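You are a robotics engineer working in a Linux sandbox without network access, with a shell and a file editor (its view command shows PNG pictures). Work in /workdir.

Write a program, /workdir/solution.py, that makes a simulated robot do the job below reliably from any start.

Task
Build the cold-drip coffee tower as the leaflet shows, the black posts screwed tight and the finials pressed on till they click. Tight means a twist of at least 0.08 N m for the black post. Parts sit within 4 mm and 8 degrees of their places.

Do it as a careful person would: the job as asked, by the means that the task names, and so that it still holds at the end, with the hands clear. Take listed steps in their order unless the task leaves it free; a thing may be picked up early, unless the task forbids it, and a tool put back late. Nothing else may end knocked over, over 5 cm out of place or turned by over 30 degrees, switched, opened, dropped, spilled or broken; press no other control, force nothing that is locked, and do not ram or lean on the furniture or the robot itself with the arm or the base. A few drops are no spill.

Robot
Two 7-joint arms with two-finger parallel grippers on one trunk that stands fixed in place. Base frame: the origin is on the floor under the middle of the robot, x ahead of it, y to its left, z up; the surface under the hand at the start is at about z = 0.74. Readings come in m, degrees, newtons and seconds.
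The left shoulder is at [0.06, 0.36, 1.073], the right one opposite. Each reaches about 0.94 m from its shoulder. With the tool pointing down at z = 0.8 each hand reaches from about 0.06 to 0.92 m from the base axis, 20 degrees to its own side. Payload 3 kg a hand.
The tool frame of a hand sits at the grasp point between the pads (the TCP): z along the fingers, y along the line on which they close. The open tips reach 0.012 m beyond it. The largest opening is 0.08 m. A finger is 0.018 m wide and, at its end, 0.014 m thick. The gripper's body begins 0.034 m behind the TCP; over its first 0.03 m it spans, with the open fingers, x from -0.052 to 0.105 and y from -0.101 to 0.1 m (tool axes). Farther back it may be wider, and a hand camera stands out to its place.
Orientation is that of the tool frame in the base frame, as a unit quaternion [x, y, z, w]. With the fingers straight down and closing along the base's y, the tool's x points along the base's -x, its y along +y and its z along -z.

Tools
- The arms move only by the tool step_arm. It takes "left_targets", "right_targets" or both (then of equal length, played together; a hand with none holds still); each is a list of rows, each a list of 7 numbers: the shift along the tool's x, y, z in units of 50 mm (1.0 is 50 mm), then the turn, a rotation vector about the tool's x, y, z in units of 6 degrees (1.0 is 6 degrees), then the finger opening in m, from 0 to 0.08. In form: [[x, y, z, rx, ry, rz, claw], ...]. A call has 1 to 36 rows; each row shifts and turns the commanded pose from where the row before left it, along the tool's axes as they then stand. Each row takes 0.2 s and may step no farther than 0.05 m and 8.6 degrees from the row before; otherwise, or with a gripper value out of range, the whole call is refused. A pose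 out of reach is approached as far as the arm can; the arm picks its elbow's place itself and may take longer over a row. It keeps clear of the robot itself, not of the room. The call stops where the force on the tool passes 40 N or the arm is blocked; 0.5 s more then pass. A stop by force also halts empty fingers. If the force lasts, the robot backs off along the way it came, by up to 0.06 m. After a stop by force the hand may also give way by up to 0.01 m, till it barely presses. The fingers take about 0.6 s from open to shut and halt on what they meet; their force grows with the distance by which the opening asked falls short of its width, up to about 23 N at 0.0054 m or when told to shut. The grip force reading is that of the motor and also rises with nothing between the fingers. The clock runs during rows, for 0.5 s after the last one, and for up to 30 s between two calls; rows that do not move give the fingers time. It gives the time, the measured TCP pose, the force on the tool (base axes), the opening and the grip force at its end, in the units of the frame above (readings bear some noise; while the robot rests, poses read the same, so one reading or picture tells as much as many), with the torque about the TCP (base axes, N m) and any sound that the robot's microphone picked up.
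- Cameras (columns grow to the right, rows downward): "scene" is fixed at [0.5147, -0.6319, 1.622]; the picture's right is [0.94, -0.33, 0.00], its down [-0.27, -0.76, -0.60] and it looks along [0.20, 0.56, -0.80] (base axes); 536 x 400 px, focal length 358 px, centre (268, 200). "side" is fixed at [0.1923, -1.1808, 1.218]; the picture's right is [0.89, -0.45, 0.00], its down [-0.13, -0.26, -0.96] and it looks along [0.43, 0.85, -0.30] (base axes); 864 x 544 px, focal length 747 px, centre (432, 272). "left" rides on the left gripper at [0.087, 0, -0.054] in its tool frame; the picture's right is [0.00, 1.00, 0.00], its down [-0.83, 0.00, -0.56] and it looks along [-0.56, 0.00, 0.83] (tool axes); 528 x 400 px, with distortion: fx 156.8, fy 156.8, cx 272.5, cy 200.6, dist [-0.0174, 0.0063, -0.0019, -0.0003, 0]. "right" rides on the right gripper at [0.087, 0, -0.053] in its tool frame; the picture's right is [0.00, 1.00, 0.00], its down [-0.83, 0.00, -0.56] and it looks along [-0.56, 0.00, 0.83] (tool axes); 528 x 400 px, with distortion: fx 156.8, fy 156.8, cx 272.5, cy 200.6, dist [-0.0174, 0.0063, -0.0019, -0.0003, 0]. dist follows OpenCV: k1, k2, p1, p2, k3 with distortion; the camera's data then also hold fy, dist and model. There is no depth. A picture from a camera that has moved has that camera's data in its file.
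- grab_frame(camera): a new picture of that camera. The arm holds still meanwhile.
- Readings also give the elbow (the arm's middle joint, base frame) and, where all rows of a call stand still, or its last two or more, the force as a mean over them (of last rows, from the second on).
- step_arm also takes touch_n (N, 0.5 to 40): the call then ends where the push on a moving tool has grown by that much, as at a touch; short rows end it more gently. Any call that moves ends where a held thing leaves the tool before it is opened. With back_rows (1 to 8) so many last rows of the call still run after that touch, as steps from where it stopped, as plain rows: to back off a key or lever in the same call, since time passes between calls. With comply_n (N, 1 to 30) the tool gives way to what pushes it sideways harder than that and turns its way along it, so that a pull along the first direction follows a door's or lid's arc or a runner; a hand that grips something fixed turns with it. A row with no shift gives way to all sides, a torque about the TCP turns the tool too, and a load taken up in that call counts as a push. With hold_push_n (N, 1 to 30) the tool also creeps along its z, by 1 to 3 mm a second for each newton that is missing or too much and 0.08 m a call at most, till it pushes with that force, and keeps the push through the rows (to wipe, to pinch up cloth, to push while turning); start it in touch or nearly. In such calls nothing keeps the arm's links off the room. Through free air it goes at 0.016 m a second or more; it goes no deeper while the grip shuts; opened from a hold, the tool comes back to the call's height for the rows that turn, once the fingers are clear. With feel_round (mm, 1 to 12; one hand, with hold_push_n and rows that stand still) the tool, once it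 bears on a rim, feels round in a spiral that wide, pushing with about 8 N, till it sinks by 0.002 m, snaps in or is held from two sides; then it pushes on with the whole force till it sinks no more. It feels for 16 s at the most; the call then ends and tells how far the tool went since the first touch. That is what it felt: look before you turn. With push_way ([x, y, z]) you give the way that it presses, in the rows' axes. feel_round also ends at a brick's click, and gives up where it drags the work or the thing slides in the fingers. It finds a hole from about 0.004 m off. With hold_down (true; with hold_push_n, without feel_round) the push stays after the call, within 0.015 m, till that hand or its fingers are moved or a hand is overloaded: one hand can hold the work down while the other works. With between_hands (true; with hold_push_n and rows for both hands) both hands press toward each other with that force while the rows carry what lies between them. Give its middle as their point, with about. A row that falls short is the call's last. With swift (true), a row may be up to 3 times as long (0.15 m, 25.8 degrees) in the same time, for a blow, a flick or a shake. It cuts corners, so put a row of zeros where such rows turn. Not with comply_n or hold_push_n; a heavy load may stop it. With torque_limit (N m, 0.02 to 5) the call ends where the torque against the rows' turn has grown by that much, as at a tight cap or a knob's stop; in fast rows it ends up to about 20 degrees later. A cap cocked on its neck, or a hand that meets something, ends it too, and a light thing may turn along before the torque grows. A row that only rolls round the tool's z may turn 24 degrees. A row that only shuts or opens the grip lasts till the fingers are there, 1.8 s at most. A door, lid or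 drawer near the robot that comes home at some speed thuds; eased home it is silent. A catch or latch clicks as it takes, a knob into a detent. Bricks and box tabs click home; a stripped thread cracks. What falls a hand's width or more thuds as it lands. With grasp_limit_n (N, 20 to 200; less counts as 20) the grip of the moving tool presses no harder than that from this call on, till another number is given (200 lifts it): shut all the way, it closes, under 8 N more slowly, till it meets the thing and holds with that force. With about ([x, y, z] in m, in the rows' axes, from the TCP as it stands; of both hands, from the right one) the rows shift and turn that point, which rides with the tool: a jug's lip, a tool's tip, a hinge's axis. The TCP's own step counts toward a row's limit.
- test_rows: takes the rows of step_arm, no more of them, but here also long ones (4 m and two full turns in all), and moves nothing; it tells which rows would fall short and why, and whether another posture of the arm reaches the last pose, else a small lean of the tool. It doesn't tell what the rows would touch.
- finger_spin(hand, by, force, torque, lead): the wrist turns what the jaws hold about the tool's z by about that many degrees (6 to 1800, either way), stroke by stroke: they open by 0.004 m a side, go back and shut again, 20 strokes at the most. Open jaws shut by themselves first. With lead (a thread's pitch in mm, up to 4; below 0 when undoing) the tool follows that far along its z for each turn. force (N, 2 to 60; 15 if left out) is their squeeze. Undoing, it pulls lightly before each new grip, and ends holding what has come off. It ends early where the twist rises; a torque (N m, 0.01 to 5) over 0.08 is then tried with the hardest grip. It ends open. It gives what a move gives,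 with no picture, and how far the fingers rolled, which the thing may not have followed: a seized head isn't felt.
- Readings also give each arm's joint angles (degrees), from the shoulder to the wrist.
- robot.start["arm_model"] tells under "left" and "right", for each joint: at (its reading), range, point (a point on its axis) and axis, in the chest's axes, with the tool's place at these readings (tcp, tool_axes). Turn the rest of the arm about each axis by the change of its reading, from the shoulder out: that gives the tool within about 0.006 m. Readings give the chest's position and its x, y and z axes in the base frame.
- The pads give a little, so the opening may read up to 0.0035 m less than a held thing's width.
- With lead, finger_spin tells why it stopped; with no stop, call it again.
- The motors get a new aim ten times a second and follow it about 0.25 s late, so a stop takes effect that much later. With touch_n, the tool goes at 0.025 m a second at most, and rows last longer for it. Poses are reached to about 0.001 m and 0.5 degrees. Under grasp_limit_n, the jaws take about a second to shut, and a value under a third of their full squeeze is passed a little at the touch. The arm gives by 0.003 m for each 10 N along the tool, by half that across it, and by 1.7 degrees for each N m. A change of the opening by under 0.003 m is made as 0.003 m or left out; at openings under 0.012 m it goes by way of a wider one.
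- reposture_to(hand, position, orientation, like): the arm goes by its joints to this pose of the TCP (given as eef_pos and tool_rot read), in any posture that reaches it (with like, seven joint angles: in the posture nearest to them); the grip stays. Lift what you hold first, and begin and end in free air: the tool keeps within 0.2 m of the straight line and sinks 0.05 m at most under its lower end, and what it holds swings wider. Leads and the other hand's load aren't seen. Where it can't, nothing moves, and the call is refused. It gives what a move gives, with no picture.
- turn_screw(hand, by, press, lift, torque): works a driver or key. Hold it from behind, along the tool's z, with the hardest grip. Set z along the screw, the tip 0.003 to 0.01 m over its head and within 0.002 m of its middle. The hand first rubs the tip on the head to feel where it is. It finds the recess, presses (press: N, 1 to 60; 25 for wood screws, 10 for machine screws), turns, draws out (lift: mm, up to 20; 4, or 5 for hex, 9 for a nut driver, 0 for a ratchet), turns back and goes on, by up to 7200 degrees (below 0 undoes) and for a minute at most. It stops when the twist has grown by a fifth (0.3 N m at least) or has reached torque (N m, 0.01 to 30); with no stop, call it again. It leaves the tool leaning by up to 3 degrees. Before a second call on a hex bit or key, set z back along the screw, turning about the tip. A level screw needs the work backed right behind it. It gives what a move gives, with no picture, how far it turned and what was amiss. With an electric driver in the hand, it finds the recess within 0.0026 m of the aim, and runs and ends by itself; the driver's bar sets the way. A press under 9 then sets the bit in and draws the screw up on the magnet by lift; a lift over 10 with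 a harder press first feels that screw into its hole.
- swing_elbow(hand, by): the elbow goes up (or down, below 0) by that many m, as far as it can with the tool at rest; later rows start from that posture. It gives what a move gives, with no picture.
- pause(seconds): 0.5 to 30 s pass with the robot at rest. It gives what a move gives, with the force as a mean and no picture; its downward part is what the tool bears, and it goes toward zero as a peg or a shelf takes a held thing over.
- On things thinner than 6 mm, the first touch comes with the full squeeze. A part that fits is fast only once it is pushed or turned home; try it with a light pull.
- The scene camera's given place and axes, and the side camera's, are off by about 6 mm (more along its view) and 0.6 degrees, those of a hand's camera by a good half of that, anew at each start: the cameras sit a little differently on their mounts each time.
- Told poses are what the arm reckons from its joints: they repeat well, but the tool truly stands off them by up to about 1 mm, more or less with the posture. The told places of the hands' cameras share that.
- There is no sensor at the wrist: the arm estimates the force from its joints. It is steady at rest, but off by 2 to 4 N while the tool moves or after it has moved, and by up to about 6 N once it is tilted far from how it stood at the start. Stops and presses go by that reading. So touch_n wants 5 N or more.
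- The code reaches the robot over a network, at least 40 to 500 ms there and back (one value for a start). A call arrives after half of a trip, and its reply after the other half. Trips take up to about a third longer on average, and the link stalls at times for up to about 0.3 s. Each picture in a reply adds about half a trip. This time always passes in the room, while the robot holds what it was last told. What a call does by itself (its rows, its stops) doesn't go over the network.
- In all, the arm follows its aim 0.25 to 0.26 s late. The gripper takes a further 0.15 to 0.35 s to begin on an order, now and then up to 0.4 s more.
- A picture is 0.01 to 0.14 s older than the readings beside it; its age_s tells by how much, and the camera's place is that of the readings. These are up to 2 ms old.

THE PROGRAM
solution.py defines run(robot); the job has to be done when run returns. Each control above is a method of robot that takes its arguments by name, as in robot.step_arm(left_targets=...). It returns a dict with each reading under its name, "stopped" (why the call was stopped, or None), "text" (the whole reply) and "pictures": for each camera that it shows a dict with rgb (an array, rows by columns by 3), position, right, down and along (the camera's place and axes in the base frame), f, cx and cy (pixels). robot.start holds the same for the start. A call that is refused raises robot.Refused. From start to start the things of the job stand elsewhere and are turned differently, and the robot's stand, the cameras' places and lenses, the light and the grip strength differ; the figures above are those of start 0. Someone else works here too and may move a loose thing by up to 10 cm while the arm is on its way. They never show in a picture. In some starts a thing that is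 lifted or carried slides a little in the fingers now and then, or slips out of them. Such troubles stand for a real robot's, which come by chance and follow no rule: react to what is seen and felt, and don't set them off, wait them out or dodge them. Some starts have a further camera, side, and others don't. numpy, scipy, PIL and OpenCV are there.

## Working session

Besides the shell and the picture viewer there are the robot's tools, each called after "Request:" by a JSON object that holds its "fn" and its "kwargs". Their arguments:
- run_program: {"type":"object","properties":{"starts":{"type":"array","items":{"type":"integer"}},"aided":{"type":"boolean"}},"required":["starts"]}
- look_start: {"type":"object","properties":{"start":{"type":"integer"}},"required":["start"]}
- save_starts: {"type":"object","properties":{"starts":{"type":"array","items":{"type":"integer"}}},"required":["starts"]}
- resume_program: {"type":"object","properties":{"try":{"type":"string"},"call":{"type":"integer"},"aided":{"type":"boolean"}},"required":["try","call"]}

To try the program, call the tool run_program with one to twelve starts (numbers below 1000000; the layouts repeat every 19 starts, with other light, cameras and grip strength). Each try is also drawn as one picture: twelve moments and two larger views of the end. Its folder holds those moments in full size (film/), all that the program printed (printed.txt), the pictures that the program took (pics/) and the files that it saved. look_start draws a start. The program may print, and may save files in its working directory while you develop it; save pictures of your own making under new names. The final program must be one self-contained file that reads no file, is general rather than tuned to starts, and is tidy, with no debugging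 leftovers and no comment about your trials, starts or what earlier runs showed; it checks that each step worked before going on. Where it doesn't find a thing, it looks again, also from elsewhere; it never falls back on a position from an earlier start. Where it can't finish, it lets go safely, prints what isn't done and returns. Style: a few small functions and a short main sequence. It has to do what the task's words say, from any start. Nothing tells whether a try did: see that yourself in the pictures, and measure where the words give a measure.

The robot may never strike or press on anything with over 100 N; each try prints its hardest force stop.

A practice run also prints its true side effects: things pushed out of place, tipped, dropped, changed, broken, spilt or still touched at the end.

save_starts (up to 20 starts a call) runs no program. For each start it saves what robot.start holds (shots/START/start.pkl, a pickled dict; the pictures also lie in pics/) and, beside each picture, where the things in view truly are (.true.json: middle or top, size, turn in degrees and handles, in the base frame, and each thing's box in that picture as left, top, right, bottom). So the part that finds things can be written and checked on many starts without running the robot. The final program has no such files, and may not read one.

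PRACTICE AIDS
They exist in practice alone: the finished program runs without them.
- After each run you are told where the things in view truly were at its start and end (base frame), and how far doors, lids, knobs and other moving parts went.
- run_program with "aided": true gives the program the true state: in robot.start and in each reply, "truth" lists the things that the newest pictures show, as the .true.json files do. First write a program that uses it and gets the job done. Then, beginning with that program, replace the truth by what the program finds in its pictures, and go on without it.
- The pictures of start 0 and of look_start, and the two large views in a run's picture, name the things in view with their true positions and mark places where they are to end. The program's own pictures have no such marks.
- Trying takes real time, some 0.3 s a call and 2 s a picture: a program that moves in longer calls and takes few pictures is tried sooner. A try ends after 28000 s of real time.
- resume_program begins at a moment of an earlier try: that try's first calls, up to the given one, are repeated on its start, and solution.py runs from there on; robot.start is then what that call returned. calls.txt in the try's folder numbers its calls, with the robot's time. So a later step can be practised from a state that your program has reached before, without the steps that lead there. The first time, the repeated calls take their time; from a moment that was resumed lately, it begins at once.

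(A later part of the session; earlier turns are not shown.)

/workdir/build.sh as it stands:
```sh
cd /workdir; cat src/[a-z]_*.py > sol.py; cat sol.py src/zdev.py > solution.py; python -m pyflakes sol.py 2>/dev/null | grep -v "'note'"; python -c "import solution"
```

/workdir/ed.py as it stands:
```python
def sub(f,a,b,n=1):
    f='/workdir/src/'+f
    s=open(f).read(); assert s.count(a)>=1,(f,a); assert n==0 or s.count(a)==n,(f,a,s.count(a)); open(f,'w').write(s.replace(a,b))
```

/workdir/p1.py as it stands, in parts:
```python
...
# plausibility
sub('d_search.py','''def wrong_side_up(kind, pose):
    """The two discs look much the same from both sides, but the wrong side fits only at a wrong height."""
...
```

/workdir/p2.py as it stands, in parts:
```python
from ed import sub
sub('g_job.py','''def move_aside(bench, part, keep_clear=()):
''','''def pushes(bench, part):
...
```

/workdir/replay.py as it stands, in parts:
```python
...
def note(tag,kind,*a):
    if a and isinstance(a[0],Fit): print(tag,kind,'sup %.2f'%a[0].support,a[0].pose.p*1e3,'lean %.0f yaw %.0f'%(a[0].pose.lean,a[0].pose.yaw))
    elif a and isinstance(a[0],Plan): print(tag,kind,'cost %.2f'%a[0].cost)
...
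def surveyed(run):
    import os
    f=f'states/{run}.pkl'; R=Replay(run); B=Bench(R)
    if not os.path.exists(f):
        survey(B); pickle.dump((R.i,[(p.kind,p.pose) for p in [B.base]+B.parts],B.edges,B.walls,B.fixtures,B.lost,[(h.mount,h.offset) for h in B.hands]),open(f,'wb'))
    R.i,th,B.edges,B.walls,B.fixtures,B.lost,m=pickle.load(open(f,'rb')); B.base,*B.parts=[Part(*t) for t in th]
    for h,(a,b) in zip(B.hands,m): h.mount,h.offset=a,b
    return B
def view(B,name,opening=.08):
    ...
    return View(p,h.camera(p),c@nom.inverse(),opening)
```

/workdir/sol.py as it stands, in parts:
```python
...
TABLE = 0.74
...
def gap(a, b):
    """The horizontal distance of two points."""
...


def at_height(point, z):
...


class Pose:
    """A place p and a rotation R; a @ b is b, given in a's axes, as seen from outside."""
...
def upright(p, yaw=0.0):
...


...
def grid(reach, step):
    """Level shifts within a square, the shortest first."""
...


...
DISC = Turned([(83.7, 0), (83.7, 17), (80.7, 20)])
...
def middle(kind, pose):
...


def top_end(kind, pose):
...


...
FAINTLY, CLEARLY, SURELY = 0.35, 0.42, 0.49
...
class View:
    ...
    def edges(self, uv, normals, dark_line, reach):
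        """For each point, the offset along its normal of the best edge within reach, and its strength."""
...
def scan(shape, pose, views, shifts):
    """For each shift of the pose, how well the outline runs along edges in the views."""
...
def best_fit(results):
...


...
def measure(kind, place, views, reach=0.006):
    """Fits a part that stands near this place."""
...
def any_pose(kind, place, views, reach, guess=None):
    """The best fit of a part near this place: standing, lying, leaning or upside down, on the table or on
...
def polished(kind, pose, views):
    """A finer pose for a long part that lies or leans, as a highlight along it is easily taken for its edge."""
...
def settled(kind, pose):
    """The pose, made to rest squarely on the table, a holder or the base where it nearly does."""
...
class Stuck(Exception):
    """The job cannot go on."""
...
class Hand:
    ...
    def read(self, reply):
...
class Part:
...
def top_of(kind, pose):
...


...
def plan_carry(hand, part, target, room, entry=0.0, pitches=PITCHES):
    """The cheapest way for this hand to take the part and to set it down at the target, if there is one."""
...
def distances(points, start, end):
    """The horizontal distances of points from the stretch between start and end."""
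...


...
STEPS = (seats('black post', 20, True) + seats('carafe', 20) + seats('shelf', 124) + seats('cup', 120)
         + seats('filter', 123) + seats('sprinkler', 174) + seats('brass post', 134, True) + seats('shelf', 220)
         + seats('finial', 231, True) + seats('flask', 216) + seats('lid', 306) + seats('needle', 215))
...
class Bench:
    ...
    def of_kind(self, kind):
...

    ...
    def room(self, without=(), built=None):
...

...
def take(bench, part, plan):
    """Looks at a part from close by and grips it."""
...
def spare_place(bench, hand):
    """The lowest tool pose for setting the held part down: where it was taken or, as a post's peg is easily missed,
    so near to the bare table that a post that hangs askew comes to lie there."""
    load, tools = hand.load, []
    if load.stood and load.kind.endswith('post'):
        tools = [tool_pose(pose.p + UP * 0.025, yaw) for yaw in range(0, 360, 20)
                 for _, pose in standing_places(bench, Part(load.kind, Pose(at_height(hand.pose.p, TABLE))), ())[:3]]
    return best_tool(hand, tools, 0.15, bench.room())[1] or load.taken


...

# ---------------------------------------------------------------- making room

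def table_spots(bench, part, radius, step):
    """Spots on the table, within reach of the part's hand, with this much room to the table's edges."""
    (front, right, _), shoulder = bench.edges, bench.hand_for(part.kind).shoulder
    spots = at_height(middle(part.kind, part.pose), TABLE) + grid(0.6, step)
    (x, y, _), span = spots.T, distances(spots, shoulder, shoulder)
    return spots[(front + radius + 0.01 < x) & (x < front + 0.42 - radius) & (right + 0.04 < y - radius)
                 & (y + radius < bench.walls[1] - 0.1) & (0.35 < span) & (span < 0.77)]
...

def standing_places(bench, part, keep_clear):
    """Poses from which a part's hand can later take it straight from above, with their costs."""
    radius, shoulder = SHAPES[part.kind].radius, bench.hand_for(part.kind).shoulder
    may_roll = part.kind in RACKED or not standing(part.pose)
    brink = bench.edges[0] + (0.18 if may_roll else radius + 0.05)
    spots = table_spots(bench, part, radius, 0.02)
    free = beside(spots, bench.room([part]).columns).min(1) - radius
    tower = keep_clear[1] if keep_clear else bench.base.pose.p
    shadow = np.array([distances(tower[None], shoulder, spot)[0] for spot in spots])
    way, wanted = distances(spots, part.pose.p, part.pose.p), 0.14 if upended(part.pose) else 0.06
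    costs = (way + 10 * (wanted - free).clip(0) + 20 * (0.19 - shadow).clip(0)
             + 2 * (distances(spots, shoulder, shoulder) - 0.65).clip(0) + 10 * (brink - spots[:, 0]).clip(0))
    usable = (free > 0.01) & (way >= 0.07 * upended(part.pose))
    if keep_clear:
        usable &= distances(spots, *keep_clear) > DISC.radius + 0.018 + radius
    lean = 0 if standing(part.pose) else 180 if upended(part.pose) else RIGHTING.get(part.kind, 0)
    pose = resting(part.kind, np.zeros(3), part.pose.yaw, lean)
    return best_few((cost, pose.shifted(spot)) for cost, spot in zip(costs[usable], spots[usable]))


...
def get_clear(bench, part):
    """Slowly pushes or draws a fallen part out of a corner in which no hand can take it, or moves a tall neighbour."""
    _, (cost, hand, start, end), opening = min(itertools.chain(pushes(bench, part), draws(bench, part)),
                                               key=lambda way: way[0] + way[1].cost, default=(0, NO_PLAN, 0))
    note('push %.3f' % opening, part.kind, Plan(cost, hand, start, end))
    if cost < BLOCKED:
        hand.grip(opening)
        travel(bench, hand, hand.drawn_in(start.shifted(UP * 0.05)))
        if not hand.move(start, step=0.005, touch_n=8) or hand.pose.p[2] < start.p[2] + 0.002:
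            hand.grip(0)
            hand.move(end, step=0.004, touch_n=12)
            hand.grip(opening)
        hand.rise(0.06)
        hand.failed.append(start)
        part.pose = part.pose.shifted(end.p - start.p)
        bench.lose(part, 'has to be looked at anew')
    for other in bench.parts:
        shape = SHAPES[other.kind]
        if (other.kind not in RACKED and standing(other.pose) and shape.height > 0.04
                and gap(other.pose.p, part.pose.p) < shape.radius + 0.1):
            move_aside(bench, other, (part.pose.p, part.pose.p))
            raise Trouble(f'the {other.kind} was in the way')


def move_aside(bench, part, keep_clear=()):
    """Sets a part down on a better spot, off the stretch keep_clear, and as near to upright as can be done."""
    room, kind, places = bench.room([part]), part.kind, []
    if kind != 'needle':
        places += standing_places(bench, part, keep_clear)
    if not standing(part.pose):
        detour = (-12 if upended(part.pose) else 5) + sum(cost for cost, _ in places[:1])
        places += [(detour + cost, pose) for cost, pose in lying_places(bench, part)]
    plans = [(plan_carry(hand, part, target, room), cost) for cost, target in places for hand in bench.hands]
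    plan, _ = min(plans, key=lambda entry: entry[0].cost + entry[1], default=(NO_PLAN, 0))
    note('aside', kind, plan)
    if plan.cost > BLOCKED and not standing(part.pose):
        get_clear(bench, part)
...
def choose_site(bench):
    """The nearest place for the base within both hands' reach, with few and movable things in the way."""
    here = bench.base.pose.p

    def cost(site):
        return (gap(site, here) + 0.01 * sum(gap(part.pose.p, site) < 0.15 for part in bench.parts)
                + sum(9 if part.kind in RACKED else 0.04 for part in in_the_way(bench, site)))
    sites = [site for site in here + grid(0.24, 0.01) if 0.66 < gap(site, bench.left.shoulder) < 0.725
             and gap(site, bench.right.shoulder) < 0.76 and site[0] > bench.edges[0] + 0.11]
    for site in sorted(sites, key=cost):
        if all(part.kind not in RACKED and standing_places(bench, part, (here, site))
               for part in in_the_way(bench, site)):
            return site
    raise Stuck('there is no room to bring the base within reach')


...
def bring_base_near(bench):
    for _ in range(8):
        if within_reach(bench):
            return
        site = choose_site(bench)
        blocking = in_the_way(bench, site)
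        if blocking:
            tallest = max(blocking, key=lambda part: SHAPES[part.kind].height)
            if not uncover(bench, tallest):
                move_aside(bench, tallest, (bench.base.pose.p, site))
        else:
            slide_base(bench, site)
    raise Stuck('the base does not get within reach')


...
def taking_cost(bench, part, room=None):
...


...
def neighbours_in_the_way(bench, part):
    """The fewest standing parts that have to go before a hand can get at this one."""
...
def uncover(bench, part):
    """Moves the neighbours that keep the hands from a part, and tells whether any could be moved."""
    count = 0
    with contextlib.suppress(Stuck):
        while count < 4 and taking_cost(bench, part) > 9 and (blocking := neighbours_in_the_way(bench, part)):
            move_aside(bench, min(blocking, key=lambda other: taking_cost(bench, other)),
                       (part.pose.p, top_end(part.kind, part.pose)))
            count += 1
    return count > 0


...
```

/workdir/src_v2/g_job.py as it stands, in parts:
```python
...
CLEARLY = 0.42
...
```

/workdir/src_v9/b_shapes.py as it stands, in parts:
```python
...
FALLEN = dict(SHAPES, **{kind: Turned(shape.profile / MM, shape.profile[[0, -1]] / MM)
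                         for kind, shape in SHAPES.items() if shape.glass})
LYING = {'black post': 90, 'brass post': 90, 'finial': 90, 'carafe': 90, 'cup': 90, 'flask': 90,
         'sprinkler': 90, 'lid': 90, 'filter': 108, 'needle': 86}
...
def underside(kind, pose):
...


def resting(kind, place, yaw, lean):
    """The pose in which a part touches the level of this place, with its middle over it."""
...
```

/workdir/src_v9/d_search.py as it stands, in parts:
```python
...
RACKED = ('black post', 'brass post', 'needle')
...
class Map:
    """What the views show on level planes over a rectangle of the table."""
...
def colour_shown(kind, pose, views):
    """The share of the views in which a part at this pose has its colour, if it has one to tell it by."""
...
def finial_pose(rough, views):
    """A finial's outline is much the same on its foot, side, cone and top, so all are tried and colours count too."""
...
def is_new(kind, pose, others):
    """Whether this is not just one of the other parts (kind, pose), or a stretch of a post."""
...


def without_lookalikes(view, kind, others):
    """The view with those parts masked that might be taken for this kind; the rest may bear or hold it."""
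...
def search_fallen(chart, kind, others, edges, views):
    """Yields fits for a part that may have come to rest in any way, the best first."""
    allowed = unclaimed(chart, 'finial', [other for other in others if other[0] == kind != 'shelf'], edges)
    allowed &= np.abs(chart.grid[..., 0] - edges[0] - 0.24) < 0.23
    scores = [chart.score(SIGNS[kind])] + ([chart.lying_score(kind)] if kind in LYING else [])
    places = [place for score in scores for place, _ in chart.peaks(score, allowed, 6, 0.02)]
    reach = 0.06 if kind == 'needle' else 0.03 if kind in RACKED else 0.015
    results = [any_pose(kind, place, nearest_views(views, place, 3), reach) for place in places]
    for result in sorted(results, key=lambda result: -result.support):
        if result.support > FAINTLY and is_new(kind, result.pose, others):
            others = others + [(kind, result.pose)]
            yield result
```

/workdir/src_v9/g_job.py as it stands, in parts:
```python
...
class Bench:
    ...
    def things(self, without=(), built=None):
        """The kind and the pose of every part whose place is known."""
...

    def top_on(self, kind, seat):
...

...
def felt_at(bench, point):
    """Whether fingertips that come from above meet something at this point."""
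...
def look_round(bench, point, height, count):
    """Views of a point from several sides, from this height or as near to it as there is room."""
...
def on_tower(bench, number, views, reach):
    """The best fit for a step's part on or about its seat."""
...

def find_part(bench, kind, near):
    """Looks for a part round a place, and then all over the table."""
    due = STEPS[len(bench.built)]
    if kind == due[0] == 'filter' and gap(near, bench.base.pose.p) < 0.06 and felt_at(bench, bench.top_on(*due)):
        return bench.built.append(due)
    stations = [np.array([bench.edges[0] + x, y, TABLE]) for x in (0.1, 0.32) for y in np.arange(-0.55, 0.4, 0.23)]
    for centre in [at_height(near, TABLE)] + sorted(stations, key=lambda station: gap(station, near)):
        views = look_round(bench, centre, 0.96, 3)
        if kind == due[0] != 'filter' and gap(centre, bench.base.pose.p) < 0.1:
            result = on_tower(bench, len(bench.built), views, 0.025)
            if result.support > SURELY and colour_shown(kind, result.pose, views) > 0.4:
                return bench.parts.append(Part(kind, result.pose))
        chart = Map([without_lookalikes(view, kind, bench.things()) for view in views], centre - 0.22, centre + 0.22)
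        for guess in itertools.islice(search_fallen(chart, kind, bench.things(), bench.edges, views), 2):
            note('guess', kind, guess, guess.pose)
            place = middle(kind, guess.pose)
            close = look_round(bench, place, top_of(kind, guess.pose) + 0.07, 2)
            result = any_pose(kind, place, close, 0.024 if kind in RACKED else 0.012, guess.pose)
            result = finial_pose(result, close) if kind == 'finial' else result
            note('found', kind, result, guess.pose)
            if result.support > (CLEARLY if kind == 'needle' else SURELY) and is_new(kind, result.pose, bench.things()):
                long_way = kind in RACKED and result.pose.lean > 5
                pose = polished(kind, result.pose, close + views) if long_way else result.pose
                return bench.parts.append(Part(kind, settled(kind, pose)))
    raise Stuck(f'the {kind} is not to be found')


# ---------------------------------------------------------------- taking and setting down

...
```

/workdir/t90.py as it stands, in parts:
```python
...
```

View /workdir/pics/a.png

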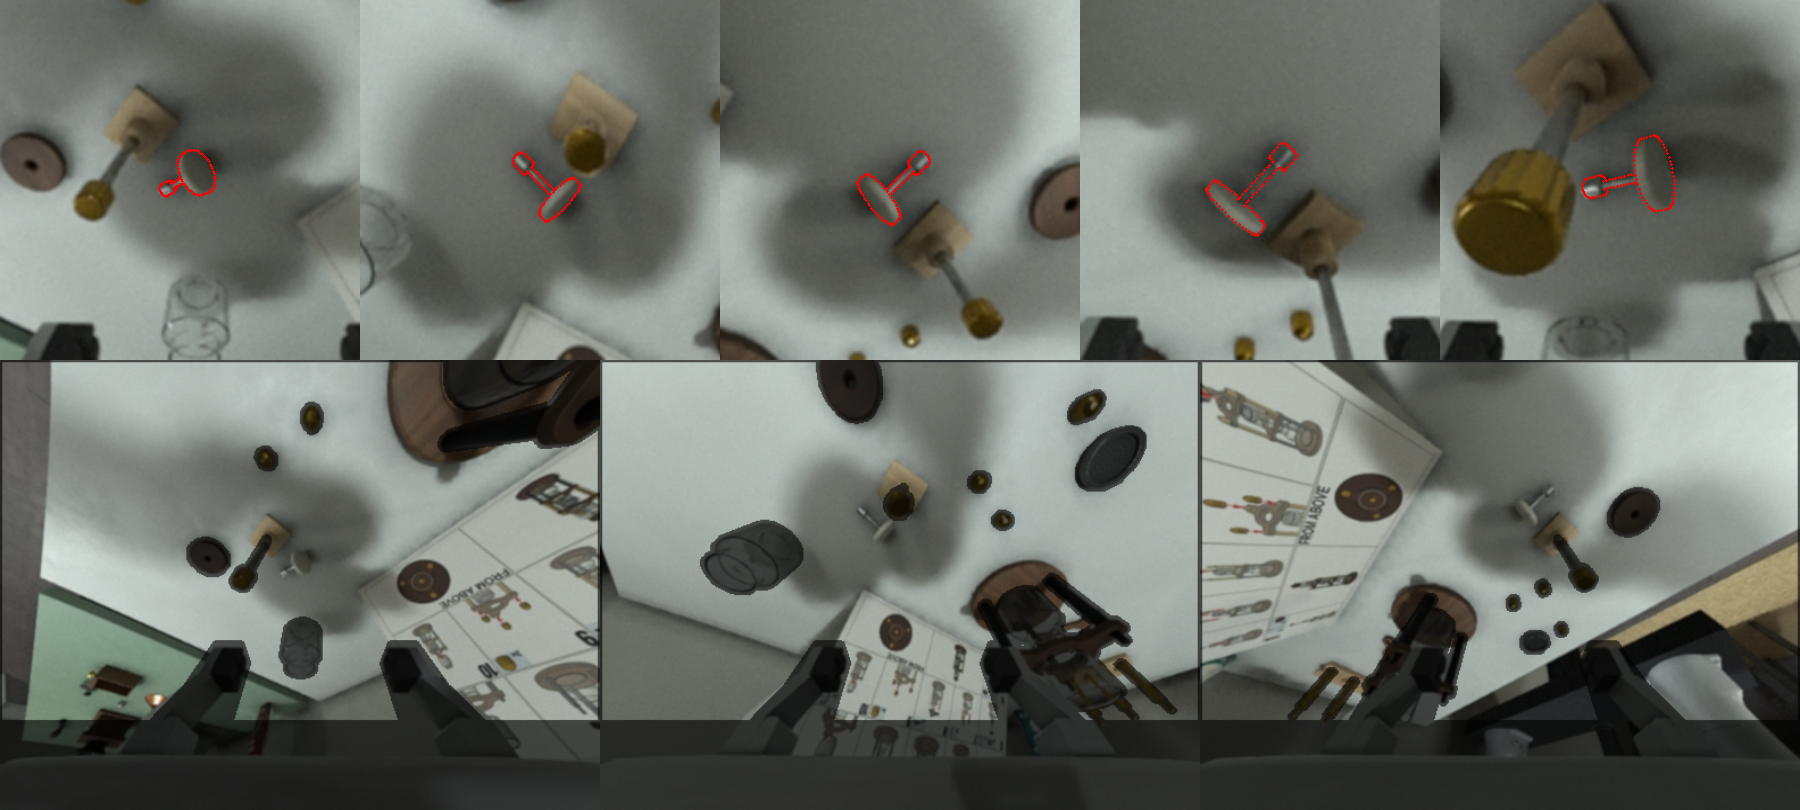

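```bash
cd /workdir; cat > t92.py <<'E'
from replay import *
import time,t85
def scene(V,C,centre):
    B=surveyed('031_start238')
    B.parts=[p for p in B.parts if p.kind not in('black post','brass post','carafe','cup','filter','sprinkler') and not(p.kind=='shelf' and p.pose.p[0]>.75)]
    B.base.pose=upright(np.array([.700,.023,TABLE]),-86+90); B.built=list(STEPS[:10])
    C=[view(B,n) for n in C]
    r=any_pose('brass post',np.array(centre),C,.024); note('post','',r); r=polished('brass post',r.pose,C+[view(B,n) for n in V])
    post=Part('brass post',settled('brass post',r)); B.parts.append(post)
    sh=B.of_kind('shelf')[0]; m=measure('shelf',sh.pose.p,C,.03); print('shelf',sh.pose.p*1e3,sh.pose.yaw,m.pose.p*1e3,m.pose.yaw,m.support)
    return B,post,sh,m
if __name__=='__main__':
  for V,C,c in ((('269','271','273'),('275','277'),[.715,.19,.74]),(('307','311','313'),('315','317'),[.715,.19,.74]),(('341','343','345'),('347','349'),[.703,.182,.74])):
    B,post,sh,m=scene(V,C,c); print('post',middle(post.kind,post.pose)*1e3,post.pose.yaw,post.pose.lean)
    for tag in ('old','new'):
        if tag=='new': sh.pose=m.pose
        p=min((plan_carry(h,post,None,B.room([post])) for h in B.hands),key=lambda p:p.cost)
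        print(tag,'taking',p.cost,p.take.p*1e3,p.take.yaw,180-p.take.lean,'blockers',[o.kind for o in neighbours_in_the_way(B,post)])
        pl=standing_places(B,sh,(post.pose.p,top_end(post.kind,post.pose)))
        print('  shelf taking',taking_cost(B,sh),[(round(c,1),q.p[:2]*1e3,round(min(plan_carry(h,sh,q,B.room([sh])).cost for h in B.hands),1)) for c,q in pl[:3]])
E
OMP_NUM_THREADS=1 timeout 400 python t92.py; sed -n 255,292p runs/031_start238/calls.txt | tr '\n' ';'
```

```text
calib base sup 0.85 [750.7 -47.9 740. ] lean 0 yaw 5
calib shelf sup 0.88 [828.4 148.3 740. ] lean 0 yaw 75
post  sup 0.58 [712.5 255.6 748.6] lean 91 yaw -82
shelf [669.2 183.1 740. ] 80.8771475963249 [672.8 176.1 740. ] 80.68186108544592 0.7901696929532305
post [717.9 203.3 751.5] -85.30348490695106 86.10946154361584
old taking 11.883351390654546 [715.2 236.1 756.4] 94.6965150930489 41.99999999999997 blockers ['shelf']
  shelf taking 0.0578378124377606 []
new taking 24.94466767018562 [715.2 236.1 755.9] -85.30348490695106 20.999999999999915 blockers ['shelf']
  shelf taking 0.05844066750330588 []
post  sup 0.57 [712.6 256.2 748.3] lean 91 yaw -82
shelf [669.2 183.1 740. ] 80.8771475963249 [672.7 176.1 740. ] 80.77762254459293 0.7987654453301014
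post [717.9 203.9 751.3] -85.1394334506013 86.30360807428427
old taking 13.103279269281765 [715.1 236.7 756.4] 94.8605665493987 42.0 blockers ['shelf']
  shelf taking 0.0578378124377606 []
new taking 25.64998704961246 [715.1 236.7 755.9] -85.13943345060129 21.00000000000003 blockers ['shelf']
  shelf taking 0.05863333703079311 []
post  sup 0.67 [694.6 234.  748.2] lean 90 yaw -81
shelf [669.2 183.1 740. ] 80.8771475963249 [657.3 165.9 740. ] 73.42159091640903 0.7802175086476265
post [703.2 181.8 748.1] -80.80154948241685 90.29224773221328
old taking 32.72962963794162 [705.9 165.  753.5] -80.80154948241683 0.0 blockers ['shelf']
  shelf taking 0.12848463831281165 []
new taking 17.93424560867606 [697.9 214.3 755.9] -80.80154948241683 20.999999999999943 blockers ['shelf']
  shelf taking 0.7616225200445319 []
255 762.4 s step_arm;256 763.4 s step_arm;257 765.0 s step_arm;258 765.1 s grab_frame;259 770.9 s step_arm;260 772.9 s step_arm;261 775.1 s step_arm;262 775.9 s step_arm;263 776.0 s grab_frame;264 777.4 s step_arm;265 779.3 s step_arm;266 780.1 s step_arm;267 781.0 s step_arm;268 782.2 s step_arm;269 783.0 s step_arm;270 785.3 s step_arm;271 787.3 s step_arm;272 787.4 s grab_frame;273 790.7 s step_arm;274 791.8 s reposture_to;275 795.0 s step_arm;276 795.1 s grab_frame;277 798.9 s step_arm;278 798.9 s grab_frame;279 813.4 s step_arm;280 813.5 s grab_frame;281 819.1 s step_arm;282 819.2 s grab_frame;283 836.8 s step_arm;284 838.4 s step_arm;285 841.2 s step_arm;286 843.0 s step_arm;287 847.8 s step_arm;288 849.2 s step_arm;289 850.2 s step_arm;290 851.4 s step_arm;291 852.2 s step_arm;292 854.1 s step_arm;
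```

```bash
cd /workdir; cat > e9.py <<'E'
from ed import sub
sub('g_job.py','''def standing_places(bench, part, keep_clear):
    """Poses from which a part's hand can later take it straight from above, with their costs."""
''','''def standing_places(bench, part, lane=None):
    """Poses off the lane from which a part's hand can later take it straight from above, with their costs."""
''')
sub('g_job.py','tower = keep_clear[1] if keep_clear else bench.base.pose.p','tower = lane.end if lane and lane.margin == BASE_MARGIN else bench.base.pose.p')
sub('g_job.py','''    if keep_clear:
        usable &= distances(spots, *keep_clear) > DISC.radius + 0.018 + radius
''','''    if lane:
        spare = distances(spots, lane.start, lane.end) - radius
        usable, costs = usable & (spare > lane.margin), costs + 40 * (BASE_MARGIN - spare).clip(0)
''')
sub('g_job.py','''# ---------------------------------------------------------------- making room

''','''# ---------------------------------------------------------------- making room

# A stretch of the table that has to stay clear, and the least distance to keep from it.
Lane = namedtuple('Lane', 'start end margin')
BASE_MARGIN = DISC.radius + 0.018


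''')
sub('g_job.py',"Pose(at_height(hand.pose.p, TABLE))), ())[:3]]","Pose(at_height(hand.pose.p, TABLE))))[:3]]")
sub('g_job.py',"move_aside(bench, other, (part.pose.p, part.pose.p))","move_aside(bench, other, Lane(part.pose.p, part.pose.p, 0.1))")
sub('g_job.py','''def move_aside(bench, part, keep_clear=()):
    """Sets a part down on a better spot, off the stretch keep_clear, and as near to upright as can be done."""''','''def move_aside(bench, part, lane=None):
    """Sets a part down on a better spot, off the lane, and as near to upright as can be done."""''')
sub('g_job.py',"places += standing_places(bench, part, keep_clear)","places += standing_places(bench, part, lane)")
sub('g_job.py',"standing_places(bench, part, (here, site))","standing_places(bench, part, Lane(here, site, BASE_MARGIN))")
sub('g_job.py',"move_aside(bench, tallest, (bench.base.pose.p, site))","move_aside(bench, tallest, Lane(bench.base.pose.p, site, BASE_MARGIN))")
sub('g_job.py',"                       (part.pose.p, top_end(part.kind, part.pose)))","                       Lane(part.pose.p, top_end(part.kind, part.pose), 0.025))")
E
python e9.py; sh build.sh; grep -n keep_clear sol.py; sed -i "s/pl=standing_places(B,sh,(post.pose.p,top_end(post.kind,post.pose)))/pl=standing_places(B,sh,Lane(post.pose.p,top_end(post.kind,post.pose),.025)); print('  edges',np.array(B.edges)*1e3,B.walls)/" t92.py; OMP_NUM_THREADS=1 timeout 400 python t92.py
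```

```text
post  sup 0.58 [712.5 255.6 748.6] lean 91 yaw -82
shelf [669.2 183.1 740. ] 80.8771475963249 [672.8 176.1 740. ] 80.68186108544592 0.7901696929532305
post [717.9 203.3 751.5] -85.30348490695106 86.10946154361584
old taking 11.883351390654546 [715.2 236.1 756.4] 94.6965150930489 41.99999999999997 blockers ['shelf']
  edges [ 490. -670.  566.] (np.float32(0.94), np.float64(0.5301227989671311))
  shelf taking 0.0578378124377606 [(np.float64(2.6), array([589.2, 183.1]), 0.1)]
new taking 24.94466767018562 [715.2 236.1 755.9] -85.30348490695106 20.999999999999915 blockers ['shelf']
  edges [ 490. -670.  566.] (np.float32(0.94), np.float64(0.5301227989671311))
  shelf taking 0.05844066750330588 [(np.float64(2.7), array([592.8, 196.1]), 0.1)]
post  sup 0.57 [712.6 256.2 748.3] lean 91 yaw -82
shelf [669.2 183.1 740. ] 80.8771475963249 [672.7 176.1 740. ] 80.77762254459293 0.7987654453301014
post [717.9 203.9 751.3] -85.1394334506013 86.30360807428427
old taking 13.103279269281765 [715.1 236.7 756.4] 94.8605665493987 42.0 blockers ['shelf']
  edges [ 490. -670.  566.] (np.float32(0.94), np.float64(0.5301227989671311))
  shelf taking 0.0578378124377606 [(np.float64(2.6), array([589.2, 183.1]), 0.1)]
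new taking 25.64998704961246 [715.1 236.7 755.9] -85.13943345060129 21.00000000000003 blockers ['shelf']
  edges [ 490. -670.  566.] (np.float32(0.94), np.float64(0.5301227989671311))
  shelf taking 0.05863333703079311 [(np.float64(2.7), array([592.7, 196.1]), 0.1)]
post  sup 0.67 [694.6 234.  748.2] lean 90 yaw -81
shelf [669.2 183.1 740. ] 80.8771475963249 [657.3 165.9 740. ] 73.42159091640903 0.7802175086476265
post [703.2 181.8 748.1] -80.80154948241685 90.29224773221328
old taking 32.72962963794162 [705.9 165.  753.5] -80.80154948241683 0.0 blockers ['shelf']
  edges [ 490. -670.  566.] (np.float32(0.94), np.float64(0.5301227989671311))
  shelf taking 0.12848463831281165 [(np.float64(3.2), array([809.2, 243.1]), np.float64(0.2)), (np.float64(3.3), array([589.2, 183.1]), np.float64(0.2)), (np.float64(3.9), array([809.2, 183.1]), np.float64(0.7))]
new taking 17.93424560867606 [697.9 214.3 755.9] -80.80154948241683 20.999999999999943 blockers ['shelf']
  edges [ 490. -670.  566.] (np.float32(0.94), np.float64(0.5301227989671311))
  shelf taking 0.7616225200445319 [(np.float64(2.9), array([577.3, 185.9]), np.float64(0.8)), (np.float64(2.9), array([817.3, 245.9]), np.float64(0.8)), (np.float64(3.4), array([577.3, 245.9]), np.float64(0.8))]
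```

```bash
cd /workdir; cat > e10.py <<'E'
from ed import sub
s=open('src/g_job.py').read()
a=s.index('def find_part('); b=s.index('# ---------------------------------------------------------------- taking and setting down')
s=s[:a]+'''def confirmed(bench, kind, guess, views):
    """A closer look at what the views suggest. Where both agree, both count."""
    place = middle(kind, guess.pose)
    close = look_round(bench, place, top_of(kind, guess.pose) + 0.07, 2)
    result = any_pose(kind, place, close, 0.024 if kind in RACKED else 0.012, guess.pose)
    result = finial_pose(result, close) if kind == 'finial' else result
    note('found', kind, result, guess.pose)
    agree = np.linalg.norm(middle(kind, result.pose) - place) < 0.003
    pose = polished(kind, result.pose, close + views) if kind in RACKED and result.pose.lean > 5 else result.pose
    return result._replace(pose=settled(kind, pose),
                           support=max(result.support, agree * (result.support + guess.support) / 2))


def sightings(bench, kind, near):
    """Yields what may be a lost part, from looks round a place and then all over the table."""
    stations = [np.array([bench.edges[0] + x, y, TABLE]) for x in (0.1, 0.32) for y in np.arange(-0.55, 0.4, 0.23)]
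    for centre in [at_height(near, TABLE)] + sorted(stations, key=lambda station: gap(station, near)):
        views = look_round(bench, centre, 0.96, 3)
        if kind == STEPS[len(bench.built)][0] != 'filter' and gap(centre, bench.base.pose.p) < 0.1:
            result = on_tower(bench, len(bench.built), views, 0.025)
            if result.support > SURELY and colour_shown(kind, result.pose, views) > 0.4:
                yield result
        chart = Map([without_lookalikes(view, kind, bench.things()) for view in views], centre - 0.22, centre + 0.22)
        for guess in itertools.islice(search_fallen(chart, kind, bench.things(), bench.edges, views), 2):
            note('guess', kind, guess, guess.pose)
            result = confirmed(bench, kind, guess, views)
            if result.support > CLEARLY and is_new(kind, result.pose, bench.things()):
                yield result


def find_part(bench, kind, near):
    """Looks for a part till it is surely seen. Failing that, the best sighting is trusted, but only once."""
    due, unsure = STEPS[len(bench.built)], []
    if kind == due[0] == 'filter' and gap(near, bench.base.pose.p) < 0.06 and felt_at(bench, bench.top_on(*due)):
        return bench.built.append(due)
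    for result in sightings(bench, kind, near):
        if result.support > SURELY or kind == 'needle':
            return bench.parts.append(Part(kind, result.pose))
        unsure.append(result)
    if not unsure or kind in bench.doubted:
        raise Stuck(f'the {kind} is not to be found')
    bench.doubted.add(kind)
    bench.parts.append(Part(kind, best_fit(unsure).pose))


'''+s[b:]
open('src/g_job.py','w').write(s)
sub('g_job.py','top_end(part.kind, part.pose), 0.025))','top_end(part.kind, part.pose), 0.035))')
sub('d_search.py',"reach = 0.06 if kind == 'needle' else 0.03 if kind in RACKED else 0.015","reach = 0.06 if kind == 'needle' else 0.03 if kind in RACKED else 0.024 if kind == 'filter' else 0.015")
E
python e10.py; sh build.sh; OMP_NUM_THREADS=1 timeout 300 python t90.py | tail -12; cat fake.py | head -80; cat t67.py
```

```text
guess filter sup 0.40 [ 598.1 -347.3  758.4] lean 106 yaw -64
  mid [ 608.3 -368.5  751.5] 32 s
guess filter sup 0.39 [ 559.6 -436.4  772. ] lean 109 yaw -104
  mid [ 554.1 -458.9  764. ] 32 s
true filter sup 0.56 [ 657.7 -355.6  760.9] lean 106 yaw -96
[ 655.1 -378.9  754. ] True
[array([ 608.1, -368.6,  864. ]), array([ 609.4, -368.8,  863.4])]
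close filter sup 0.41 [ 656.4 -355.4  761.8] lean 108 yaw -96
[ 653.8 -378.5  754.1]
[array([ 644.1, -319.5,  959.7]), array([ 644.8, -320. ,  960.1])]
close filter sup 0.54 [ 657.4 -355.8  760.4] lean 107 yaw -96
[ 655.  -379.   753.2]
# kinematic dry run of the planner on known layouts, no pictures
import sol, sys, pickle, time
from dv import *
from truth import truth
np.set_printoptions(precision=0,suppress=True)
class Fake:
    Refused=KeyboardInterrupt
    def __init__(s,start):
        s.start=dict(start); s.rep=dict(start,stopped=None,left_grip_force=30,right_grip_force=30); s.t=0; s.high={}
    def step_arm(s,touch_n=None,**kw):
        (k,rows),=kw.items(); side=k.split('_')[0]; assert 1<=len(rows)<=36
        P=Pose(s.rep[side+'_eef_pos'],Rotation.from_quat(s.rep[side+'_tool_rot']).as_matrix())
        for r in rows:
            assert np.linalg.norm(r[:3])<=1 and np.linalg.norm(r[3:6])*6<=8.6,r
            P=P@Pose(np.array(r[:3])*.05,turn(np.array(r[3:6])*6)); s.check(side,P,r[6])
        s.t+=.2*len(rows)+.8
        op=rows[-1][6] or (GRIPS[s.cur.kind].width if s.cur else 0)
        s.rep=dict(s.rep,heard='snap',**{side+'_eef_pos':P.p,side+'_tool_rot':Rotation.from_matrix(P.R).as_quat(),side+'_opening':op})
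        return s.rep
    def swing_elbow(s,**kw): return s.rep
    def finger_spin(s,**kw): return dict(s.rep,stopped='torque')
    def check(s,side,P,op):
        h=getattr(s.b,side); c=clearance(h,P,s.b.room([s.cur])._replace(back=9,left=9)); lc=9
        if h.load and s.flying:
            pts=np.vstack(hulls_of(h.load.kind,P@h.load.pose))[::3]; cols=s.b.room().columns; cols=cols[cols[:,3]>s.floor+.003]
            lc=np.maximum(beside(pts,cols),pts[:,2:]-cols[:,3]).min()
        if h.spare_reach(P)<0.002 or not -200<h.twist(P)<110 or c<0.003 or lc<0.004: k=s.cur.kind if s.cur else ''; s.bad[k]=np.minimum(s.bad.get(k,99),[h.spare_reach(P)*1e3,155-abs(h.twist(P)+45),c*1e3,lc*1e3])
_take=sol.take
def take(bench,part,plan):
    F.cur=part; F.takes=getattr(F,'takes',0)+1
    if F.takes==getattr(F,'someone',-1) and part.kind not in RACKED and standing(part.pose):
        for t in range(300):
            q=part.pose.shifted(rng.uniform(.05,.1)*heading(rng.uniform(0,360))); c=np.array(columns_of(part.kind,q))
            if (beside(c,B.room([part]).columns)-c[:,2:3]).min()>.012 and (c[:,0]-c[:,2]).min()>B.edges[0]+.01 and (c[:,0]+c[:,2]).max()<B.edges[0]+.46 and gap(q.p,B.hand_for(part.kind).shoulder)<.88:
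                part.pose=q; LOG.append('[%s moved]'%part.kind); bench.lose(part,'x')
    _take(bench,part,plan)
_travel=sol.travel
def travel(bench,hand,goal):
    if hand.load: F.flying=True; F.floor=underside(hand.load.kind,hand.pose@hand.load.pose)
    t=time.process_time(); _travel(bench,hand,goal); F.flying=False; F.cpu=max(F.cpu,time.process_time()-t)
_push=sol.get_clear
def push(b,p):
    F.cur=p; _push(b,p)
sol.get_clear=push
def lower(h,tool,e): h.go(tool); return 0
def note(tag,kind,*a):
    if a and isinstance(a[0],Plan):
        p=a[0]
        if tag!='plan' or 2.2<p.cost<1e9: LOG.append('%s %s %.1f%s'%(tag,kind,p.cost,(' p%.0f'%(180-p.put.lean) if p.put else '')+(' %s%.0fmm'%(p.hand.side[0],gap(p.put.p,p.take.p)*1e3) if tag!='plan' and p.put else '')))
class V:
    def cover(s,h): pass
sol.take=take; sol.travel=travel; sol.lower=lower; sol.note=note; Hand.look=lambda s:V()
sol.fit=lambda sh,p,*a,**k:Fit(p,1,None); sol.Map=lambda *a:0; sol.search=lambda *a:[B.base.pose]; sol.locate=lambda sh,ps,*a:Fit(ps[len(ps)//2],1,None)
def find_part(bench,kind,near):
    p=F.cur; p.move_before=None; p.moved=False; sol.look_round(bench,near,.96,3); k=p.kind
    p.pose=upright(at_height(p.pose.p,TABLE)) if standing(p.pose) else resting(k,at_height(middle(k,p.pose),TABLE),p.pose.yaw,180 if upended(p.pose) else LYING[k]); bench.parts.append(p)
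sol.find_part=find_part
FRONT={0:.48,1:.49,2:.49,3:.39,4:.44,5:.38,6:.48,10:.49,11:.49,13:.38}
LEAF={0: (0.94, -0.084, 4.6), 1: (0.923, -0.114, -0.3), 2: (0.963, -0.068, -2.0), 3: (0.877, 0.006, 5.4), 4: (0.896, -0.17, 3.8), 5: (0.847, -0.078, -0.6), 6: (0.985, -0.087, 2.1), 7: (0.836, -0.049, 11.9), 8: (0.874, 0.026, -3.8), 9: (0.833, -0.078, 4.4), 10: (0.968, -0.034, 6.9), 11: (0.964, -0.063, 6.7), 13: (0.866, -0.027, -0.9), 15: (0.867, -0.016, -6.5), 12: (0.875, 0.031, 5.2), 14: (0.779, -0.128, -1.8), 16: (0.909, -0.148, 3.4), 17: (0.845, -0.081, -6.2), 18: (0.963, -0.088, -2.5)}
import os
sol.print=lambda *a:0
def layout(i,rng):
    T=truth(i); parts=[Part(NAME[t['name']],tpose(t) if NAME[t['name']] in THREEFOLD else Pose(tpose(t).p)) for t in T]
    bl=sorted([p for p in parts if p.kind=='black post'],key=lambda p:p.pose.p[0]); parts.append(Part('black post',Pose(2*bl[1].pose.p-bl[0].pose.p)))
    front=FRONT.get(i,min(p.pose.p[0] for p in parts)-.04)
    while sum(p.kind=='finial' for p in parts)<3:
        q=np.array([front+rng.uniform(.05,.38),rng.uniform(-.55,-.05),.74])
        if all(gap(q,p.pose.p)>CORES[p.kind]+.05+.04*(p.kind=='shelf') for p in parts): parts.append(Part('finial',Pose(q)))
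    return parts,front
def surveyed(l):
    import glob,os
    if os.path.exists(f'states/{l}.pkl'):
        st=pickle.load(open(f'states/{l}.pkl','rb')); return [Part(k,Pose(p,R)) for k,p,R in st['parts']],st['edges'][0]
RAD={'base':.084,'shelf':.077,'carafe':.038,'flask':.036,'cup':.029,'sprinkler':.029,'lid':.028,'filter':.02,'finial':.01,'needle':.027}
def random_layout(rng):
  while True:
    front=rng.uniform(.38,.49); b=np.array([front+rng.uniform(.2,.32),rng.uniform(-.2,.055),.74])
    parts=[Part('base',upright(b,rng.uniform(0,360)))]; c=b+[rng.uniform(-.12,.08),rng.uniform(.35,.44),.012]; R=upright(c,rng.uniform(-30,10))
    parts+=[Part(k,Pose(R.apply([x,y,0]))) for k,y in(('brass post',-.026),('black post',.026)) for x in(-.06,0,.06)]
    for k,n in COUNTS.items():
# many falls: the part drops on its way and may roll till it meets something
import fake,sys,os,copy
from fake import *
import fake as K
from t15 import draw
def fresh(l):
    parts,front=surveyed(l) or layout(l,np.random.default_rng(l))
    F=K.F=Fake(pickle.load(open(f'shots/{l}/start.pkl','rb'))); B=K.B=F.b=Bench(F); F.cur=None; F.bad={}; F.flying=False; F.cpu=0; K.LOG=[]
    B.base=[p for p in parts if p.kind=='base'][0]; B.parts=[p for p in parts if p is not B.base]; B.edges=(front,min(p.pose.p[1] for p in parts)-.1,.6)
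    lf=LEAF[l]; B.fixtures=holder_columns(B.things())+leaflet_columns(upright([*lf[:2],.74],lf[2])); B.walls=front+.45,max(p.pose.p[1] for p in parts)+.11
    return F,B
def base_state(l):
    f=f'states/near{l}.pkl'
    F,B=fresh(l)
    if not os.path.exists(f):
        sol.persist(B,sol.bring_base_near); pickle.dump([(p.kind,p.pose.p,p.pose.R) for p in [B.base]+B.parts],open(f,'wb')); F,B=fresh(l)
    B.base,*B.parts=[Part(k,Pose(p,R),-1) for k,p,R in pickle.load(open(f,'rb'))]
    return F,B
def free(B,p,q):
    c=np.array(columns_of(p.kind,q)); return (beside(c,B.room([p]).columns)-c[:,2:3]).min()
def setup(i,kinds):
    rng=K.rng=np.random.default_rng(i); F,B=base_state(i%19)
    n=rng.choice([n for n,(k,_) in enumerate(STEPS) if k in kinds and (k!='finial' or n==14)]); kind=STEPS[n][0]
    for st in STEPS[:n]: B.parts.remove(B.of_kind(st[0])[rng.integers(len(B.of_kind(st[0])))]); B.built.append(st)
    p=B.of_kind(kind)[0]; o=at_height(p.pose.p,TABLE); way=B.base.pose.p-o
    for t in range(500):
        q=resting(kind,o+way*rng.uniform(0,1)**1.5*min(1,.28/np.linalg.norm(way))+np.r_[rng.normal(0,.05,2),0],rng.uniform(0,360),int(os.environ['LEAN']) if 'LEAN' in os.environ else 180 if kind in UPENDED and rng.random()<.2 else LYING[kind])
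        if free(B,p,q)<-.003: continue
        if not upended(q) and kind!='filter' and rng.random()<.6:
            d=heading(q.yaw+rng.choice([90,-90]))*.004
            for s in range(int(rng.exponential(25))):
                if free(B,p,q.shifted(d))<-.003: break
                q=q.shifted(d)
        c=np.array(columns_of(kind,q))
        if c[:,0].min()>B.edges[0] and c[:,0].max()<B.edges[0]+.46 and c[:,1].max()<B.walls[1]-.01: break
    p.pose=q; F.cur=p
    return F,B,n,p
if __name__=='__main__':
    kinds=sys.argv[1].split(','); ims=[]; ids=[j for a in sys.argv[3:] for j in (range(*map(int,a.split('-'))) if '-' in a else [int(a)])]; bad=0
    for i in ids:
        F,B,n,p=setup(i,kinds); t0=time.time()
        try: sol.persist(B,sol.install,n)
        except Stuck as e:
            bad+=1; print(i,p.kind,'%.0f'%p.pose.lean,'; '.join(K.LOG),'STUCK take %.1f'%taking_cost(B,p),flush=True)
            im=draw(B); m=middle(p.kind,p.pose); u,v=int(450-m[1]*700),int(720-m[0]*700); cv2.circle(im,(u,v),50,(255,0,255))
            im=cv2.copyMakeBorder(im,150,150,150,150,0)[v:v+300,u:u+300].copy(); cv2.putText(im,str(i),(5,20),0,.6,(0,0,200),2); ims.append(im)
            sheet(ims,sys.argv[2],5)
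        else:
            if os.environ.get('V') or F.bad: print(i,'; '.join(K.LOG),F.bad,flush=True)
    print(bad,'of',len(ids))
```

```bash
cd /workdir; cat > t93.py <<'E'
from t91 import *
V=[view(B,n) for n in ('307','309','311')]
for reach in (.015,.024,.03):
    g=any_pose(kind,np.array([.651,-.359,.74]),V,reach); note('r',kind,g); print(middle(kind,g.pose)*1e3)
g=any_pose(kind,true,V,.015); print(g.pose.lean,LYING[kind],underside(kind,g.pose))
for yaw in (-104,-100,-96,-92,-88):
    P=resting(kind,at_height(true,TABLE),yaw,LYING[kind]); G=grid(.006,.001); s=scan(FALLEN[kind],P,V,G); print(yaw,s.max(),G[s.argmax()]*1e3,(s>s.max()*.7).sum(), middle(kind,P)*1e3)
E
OMP_NUM_THREADS=1 timeout 300 python t93.py; grep -n "def grid" -A6 src/*.py; grep -n "^FALLEN\b\|^LYING\|^UPENDED" -A3 src/b_shapes.py;  grep -n "def resting" -A8 src/b_shapes.py; grep -n "def hulls_of" -A8 src/*.py
```

```text
r filter sup 0.30 [ 628.1 -364.3  773.6] lean 115 yaw 2
[ 650.3 -363.6  763.3]
r filter sup 0.56 [ 657.7 -355.6  760.9] lean 106 yaw -96
[ 655.1 -378.9  754. ]
r filter sup 0.56 [ 657.7 -355.6  760.9] lean 106 yaw -96
[ 655.1 -379.   754. ]
106.41143914287946 108 0.7400066391536905
-104 0.25272027691879223 [-2.  0.  0.] 39 [ 655.  -379.   753.3]
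-100 0.28743528047043093 [-1.  0.  0.] 23 [ 655.  -379.   753.3]
-96 0.3175472397449126 [0. 0. 0.] 21 [ 655.  -379.   753.3]
-92 0.30346121700244283 [1. 0. 0.] 33 [ 655.  -379.   753.3]
-88 0.27721596363843604 [4. 0. 0.] 51 [ 655.  -379.   753.3]
src/a_head.py:102:def grid(reach, step):
src/a_head.py-103-    """Level shifts within a square, the shortest first."""
src/a_head.py-104-    span = np.arange(-round(reach / step), round(reach / step) + 1) * step
src/a_head.py-105-    shifts = np.array([(x, y, 0.0) for x in span for y in span])
src/a_head.py-106-    return shifts[np.argsort(np.linalg.norm(shifts, axis=1), kind='stable')]
191:FALLEN = dict(SHAPES, **{kind: Turned(shape.profile / MM, shape.profile[[0, -1]] / MM)
192-                         for kind, shape in SHAPES.items() if shape.glass})
193:LYING = {'black post': 90, 'brass post': 90, 'finial': 90, 'carafe': 90, 'cup': 90, 'flask': 90,
194-         'sprinkler': 90, 'lid': 90, 'filter': 108, 'needle': 86}
195-# What can stand upside down, and from what lean it goes on onto its side or its foot.
196:UPENDED = {'cup': 115, 'finial': 110, 'sprinkler': 97, 'lid': 97}
197-THREEFOLD = ('base', 'shelf')
198-
199-
229:def resting(kind, place, yaw, lean):
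230-    """The pose in which a part touches the level of this place, with its middle over it."""
231-    pose = leaning([0, 0, 0], yaw, lean)
232-    return pose.shifted(place - at_height(middle(kind, pose), underside(kind, pose)))
src/b_shapes.py:221:def hulls_of(kind, pose):
src/b_shapes.py-222-    return [pose.apply(hull) for hull in (DISC if kind == 'base' else SHAPES[kind]).hulls()]
src/b_shapes.py-223-
src/b_shapes.py-224-
src/b_shapes.py-225-def underside(kind, pose):
src/b_shapes.py-226-    return np.vstack(hulls_of(kind, pose))[:, 2].min()
src/b_shapes.py-227-
src/b_shapes.py-228-
src/b_shapes.py-229-def resting(kind, place, yaw, lean):
```

```bash
cd /workdir; export OMP_NUM_THREADS=1; (timeout 330 python t67.py "black post,brass post" p1 0-76 > o0.txt 2>&1 &) ; timeout 100 python t90.py | grep -A1 guess; timeout 240 python t67.py "finial,filter,lid,sprinkler" p2 0-57 > o1.txt 2>&1; cut -c1-250 o0.txt o1.txt
```

```text
guess filter sup 0.56 [ 657.7 -355.6  760.9] lean 106 yaw -96
  mid [ 655.1 -378.9  754. ] 31 s
guess filter sup 0.42 [ 600.3 -358.9  740.5] lean 5 yaw -0
  mid [ 600.6 -361.   764.9] 31 s
guess filter sup 0.40 [ 598.1 -347.3  758.4] lean 106 yaw -64
  mid [ 608.3 -368.5  751.5] 31 s
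guess filter sup 0.39 [ 559.6 -436.4  772. ] lean 109 yaw -104
  mid [ 554.1 -458.9  764. ] 31 s
6 aside black post 3.7 p0 l248mm; aside black post 3.8 p48 l108mm {'black post': array([99., 33.,  2., 28.])}
24 aside shelf inf; aside black post 168.6 p0 l392mm; push 0.045 black post 13.7 p42 l50mm; aside black post 3.2 p21 l342mm; aside black post 2.5 p48 l355mm {'black post': array([99., 66.,  1.,  2.])}
36 aside black post 0.8 p0 l170mm; aside black post 1.7 p48 l35mm {'black post': array([99., 40., 13., -2.])}
5 aside finial 49.2 p14 r84mm; push 0.000 finial 1.4 p21 r48mm; aside finial 3.2 p21 r273mm; aside finial 2.1 p17 r82mm {'finial': array([ 73.,  99., -12.,  67.])}
10 lid 90 aside lid 442.0 p21 r164mm; push 0.000 lid 362.3 p49 r68mm; aside lid 442.0 p21 r164mm; push 0.000 lid 362.3 p49 r68mm STUCK take 339.2
11 aside filter 4.9 p38 r77mm {'filter': array([90., 68.,  3., 99.])}
```

```bash
cd /workdir; pkill -f t67.py; cut -c1-200 o0.txt | tail -4; sh build.sh; python final.py; cp solution.py clean_v10.py; rm -rf src_v10; cp -r src src_v10
```

```text
6 aside black post 3.7 p0 l248mm; aside black post 3.8 p48 l108mm {'black post': array([99., 33.,  2., 28.])}
24 aside shelf inf; aside black post 168.6 p0 l392mm; push 0.045 black post 13.7 p42 l50mm; aside black post 3.2 p21 l342mm; aside black post 2.5 p48 l355mm {'black post': array([99., 66.,  1.,  2.])}
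36 aside black post 0.8 p0 l170mm; aside black post 1.7 p48 l35mm {'black post': array([99., 40., 13., -2.])}
39 aside brass post 0.2 p0 l62mm; aside brass post 1.6 p48 l64mm {'brass post': array([99., 42., 42., -1.])}
2115 lines, longest 120
[(19, 'take'), (20, 'calibrate'), (20, 'get_at'), (20, 'slide_base'), (21, 'get_clear'), (21, 'install'), (21, 'silhouette'), (28, 'any_pose'), (33, 'move_aside'), (38, 'fit')]
```

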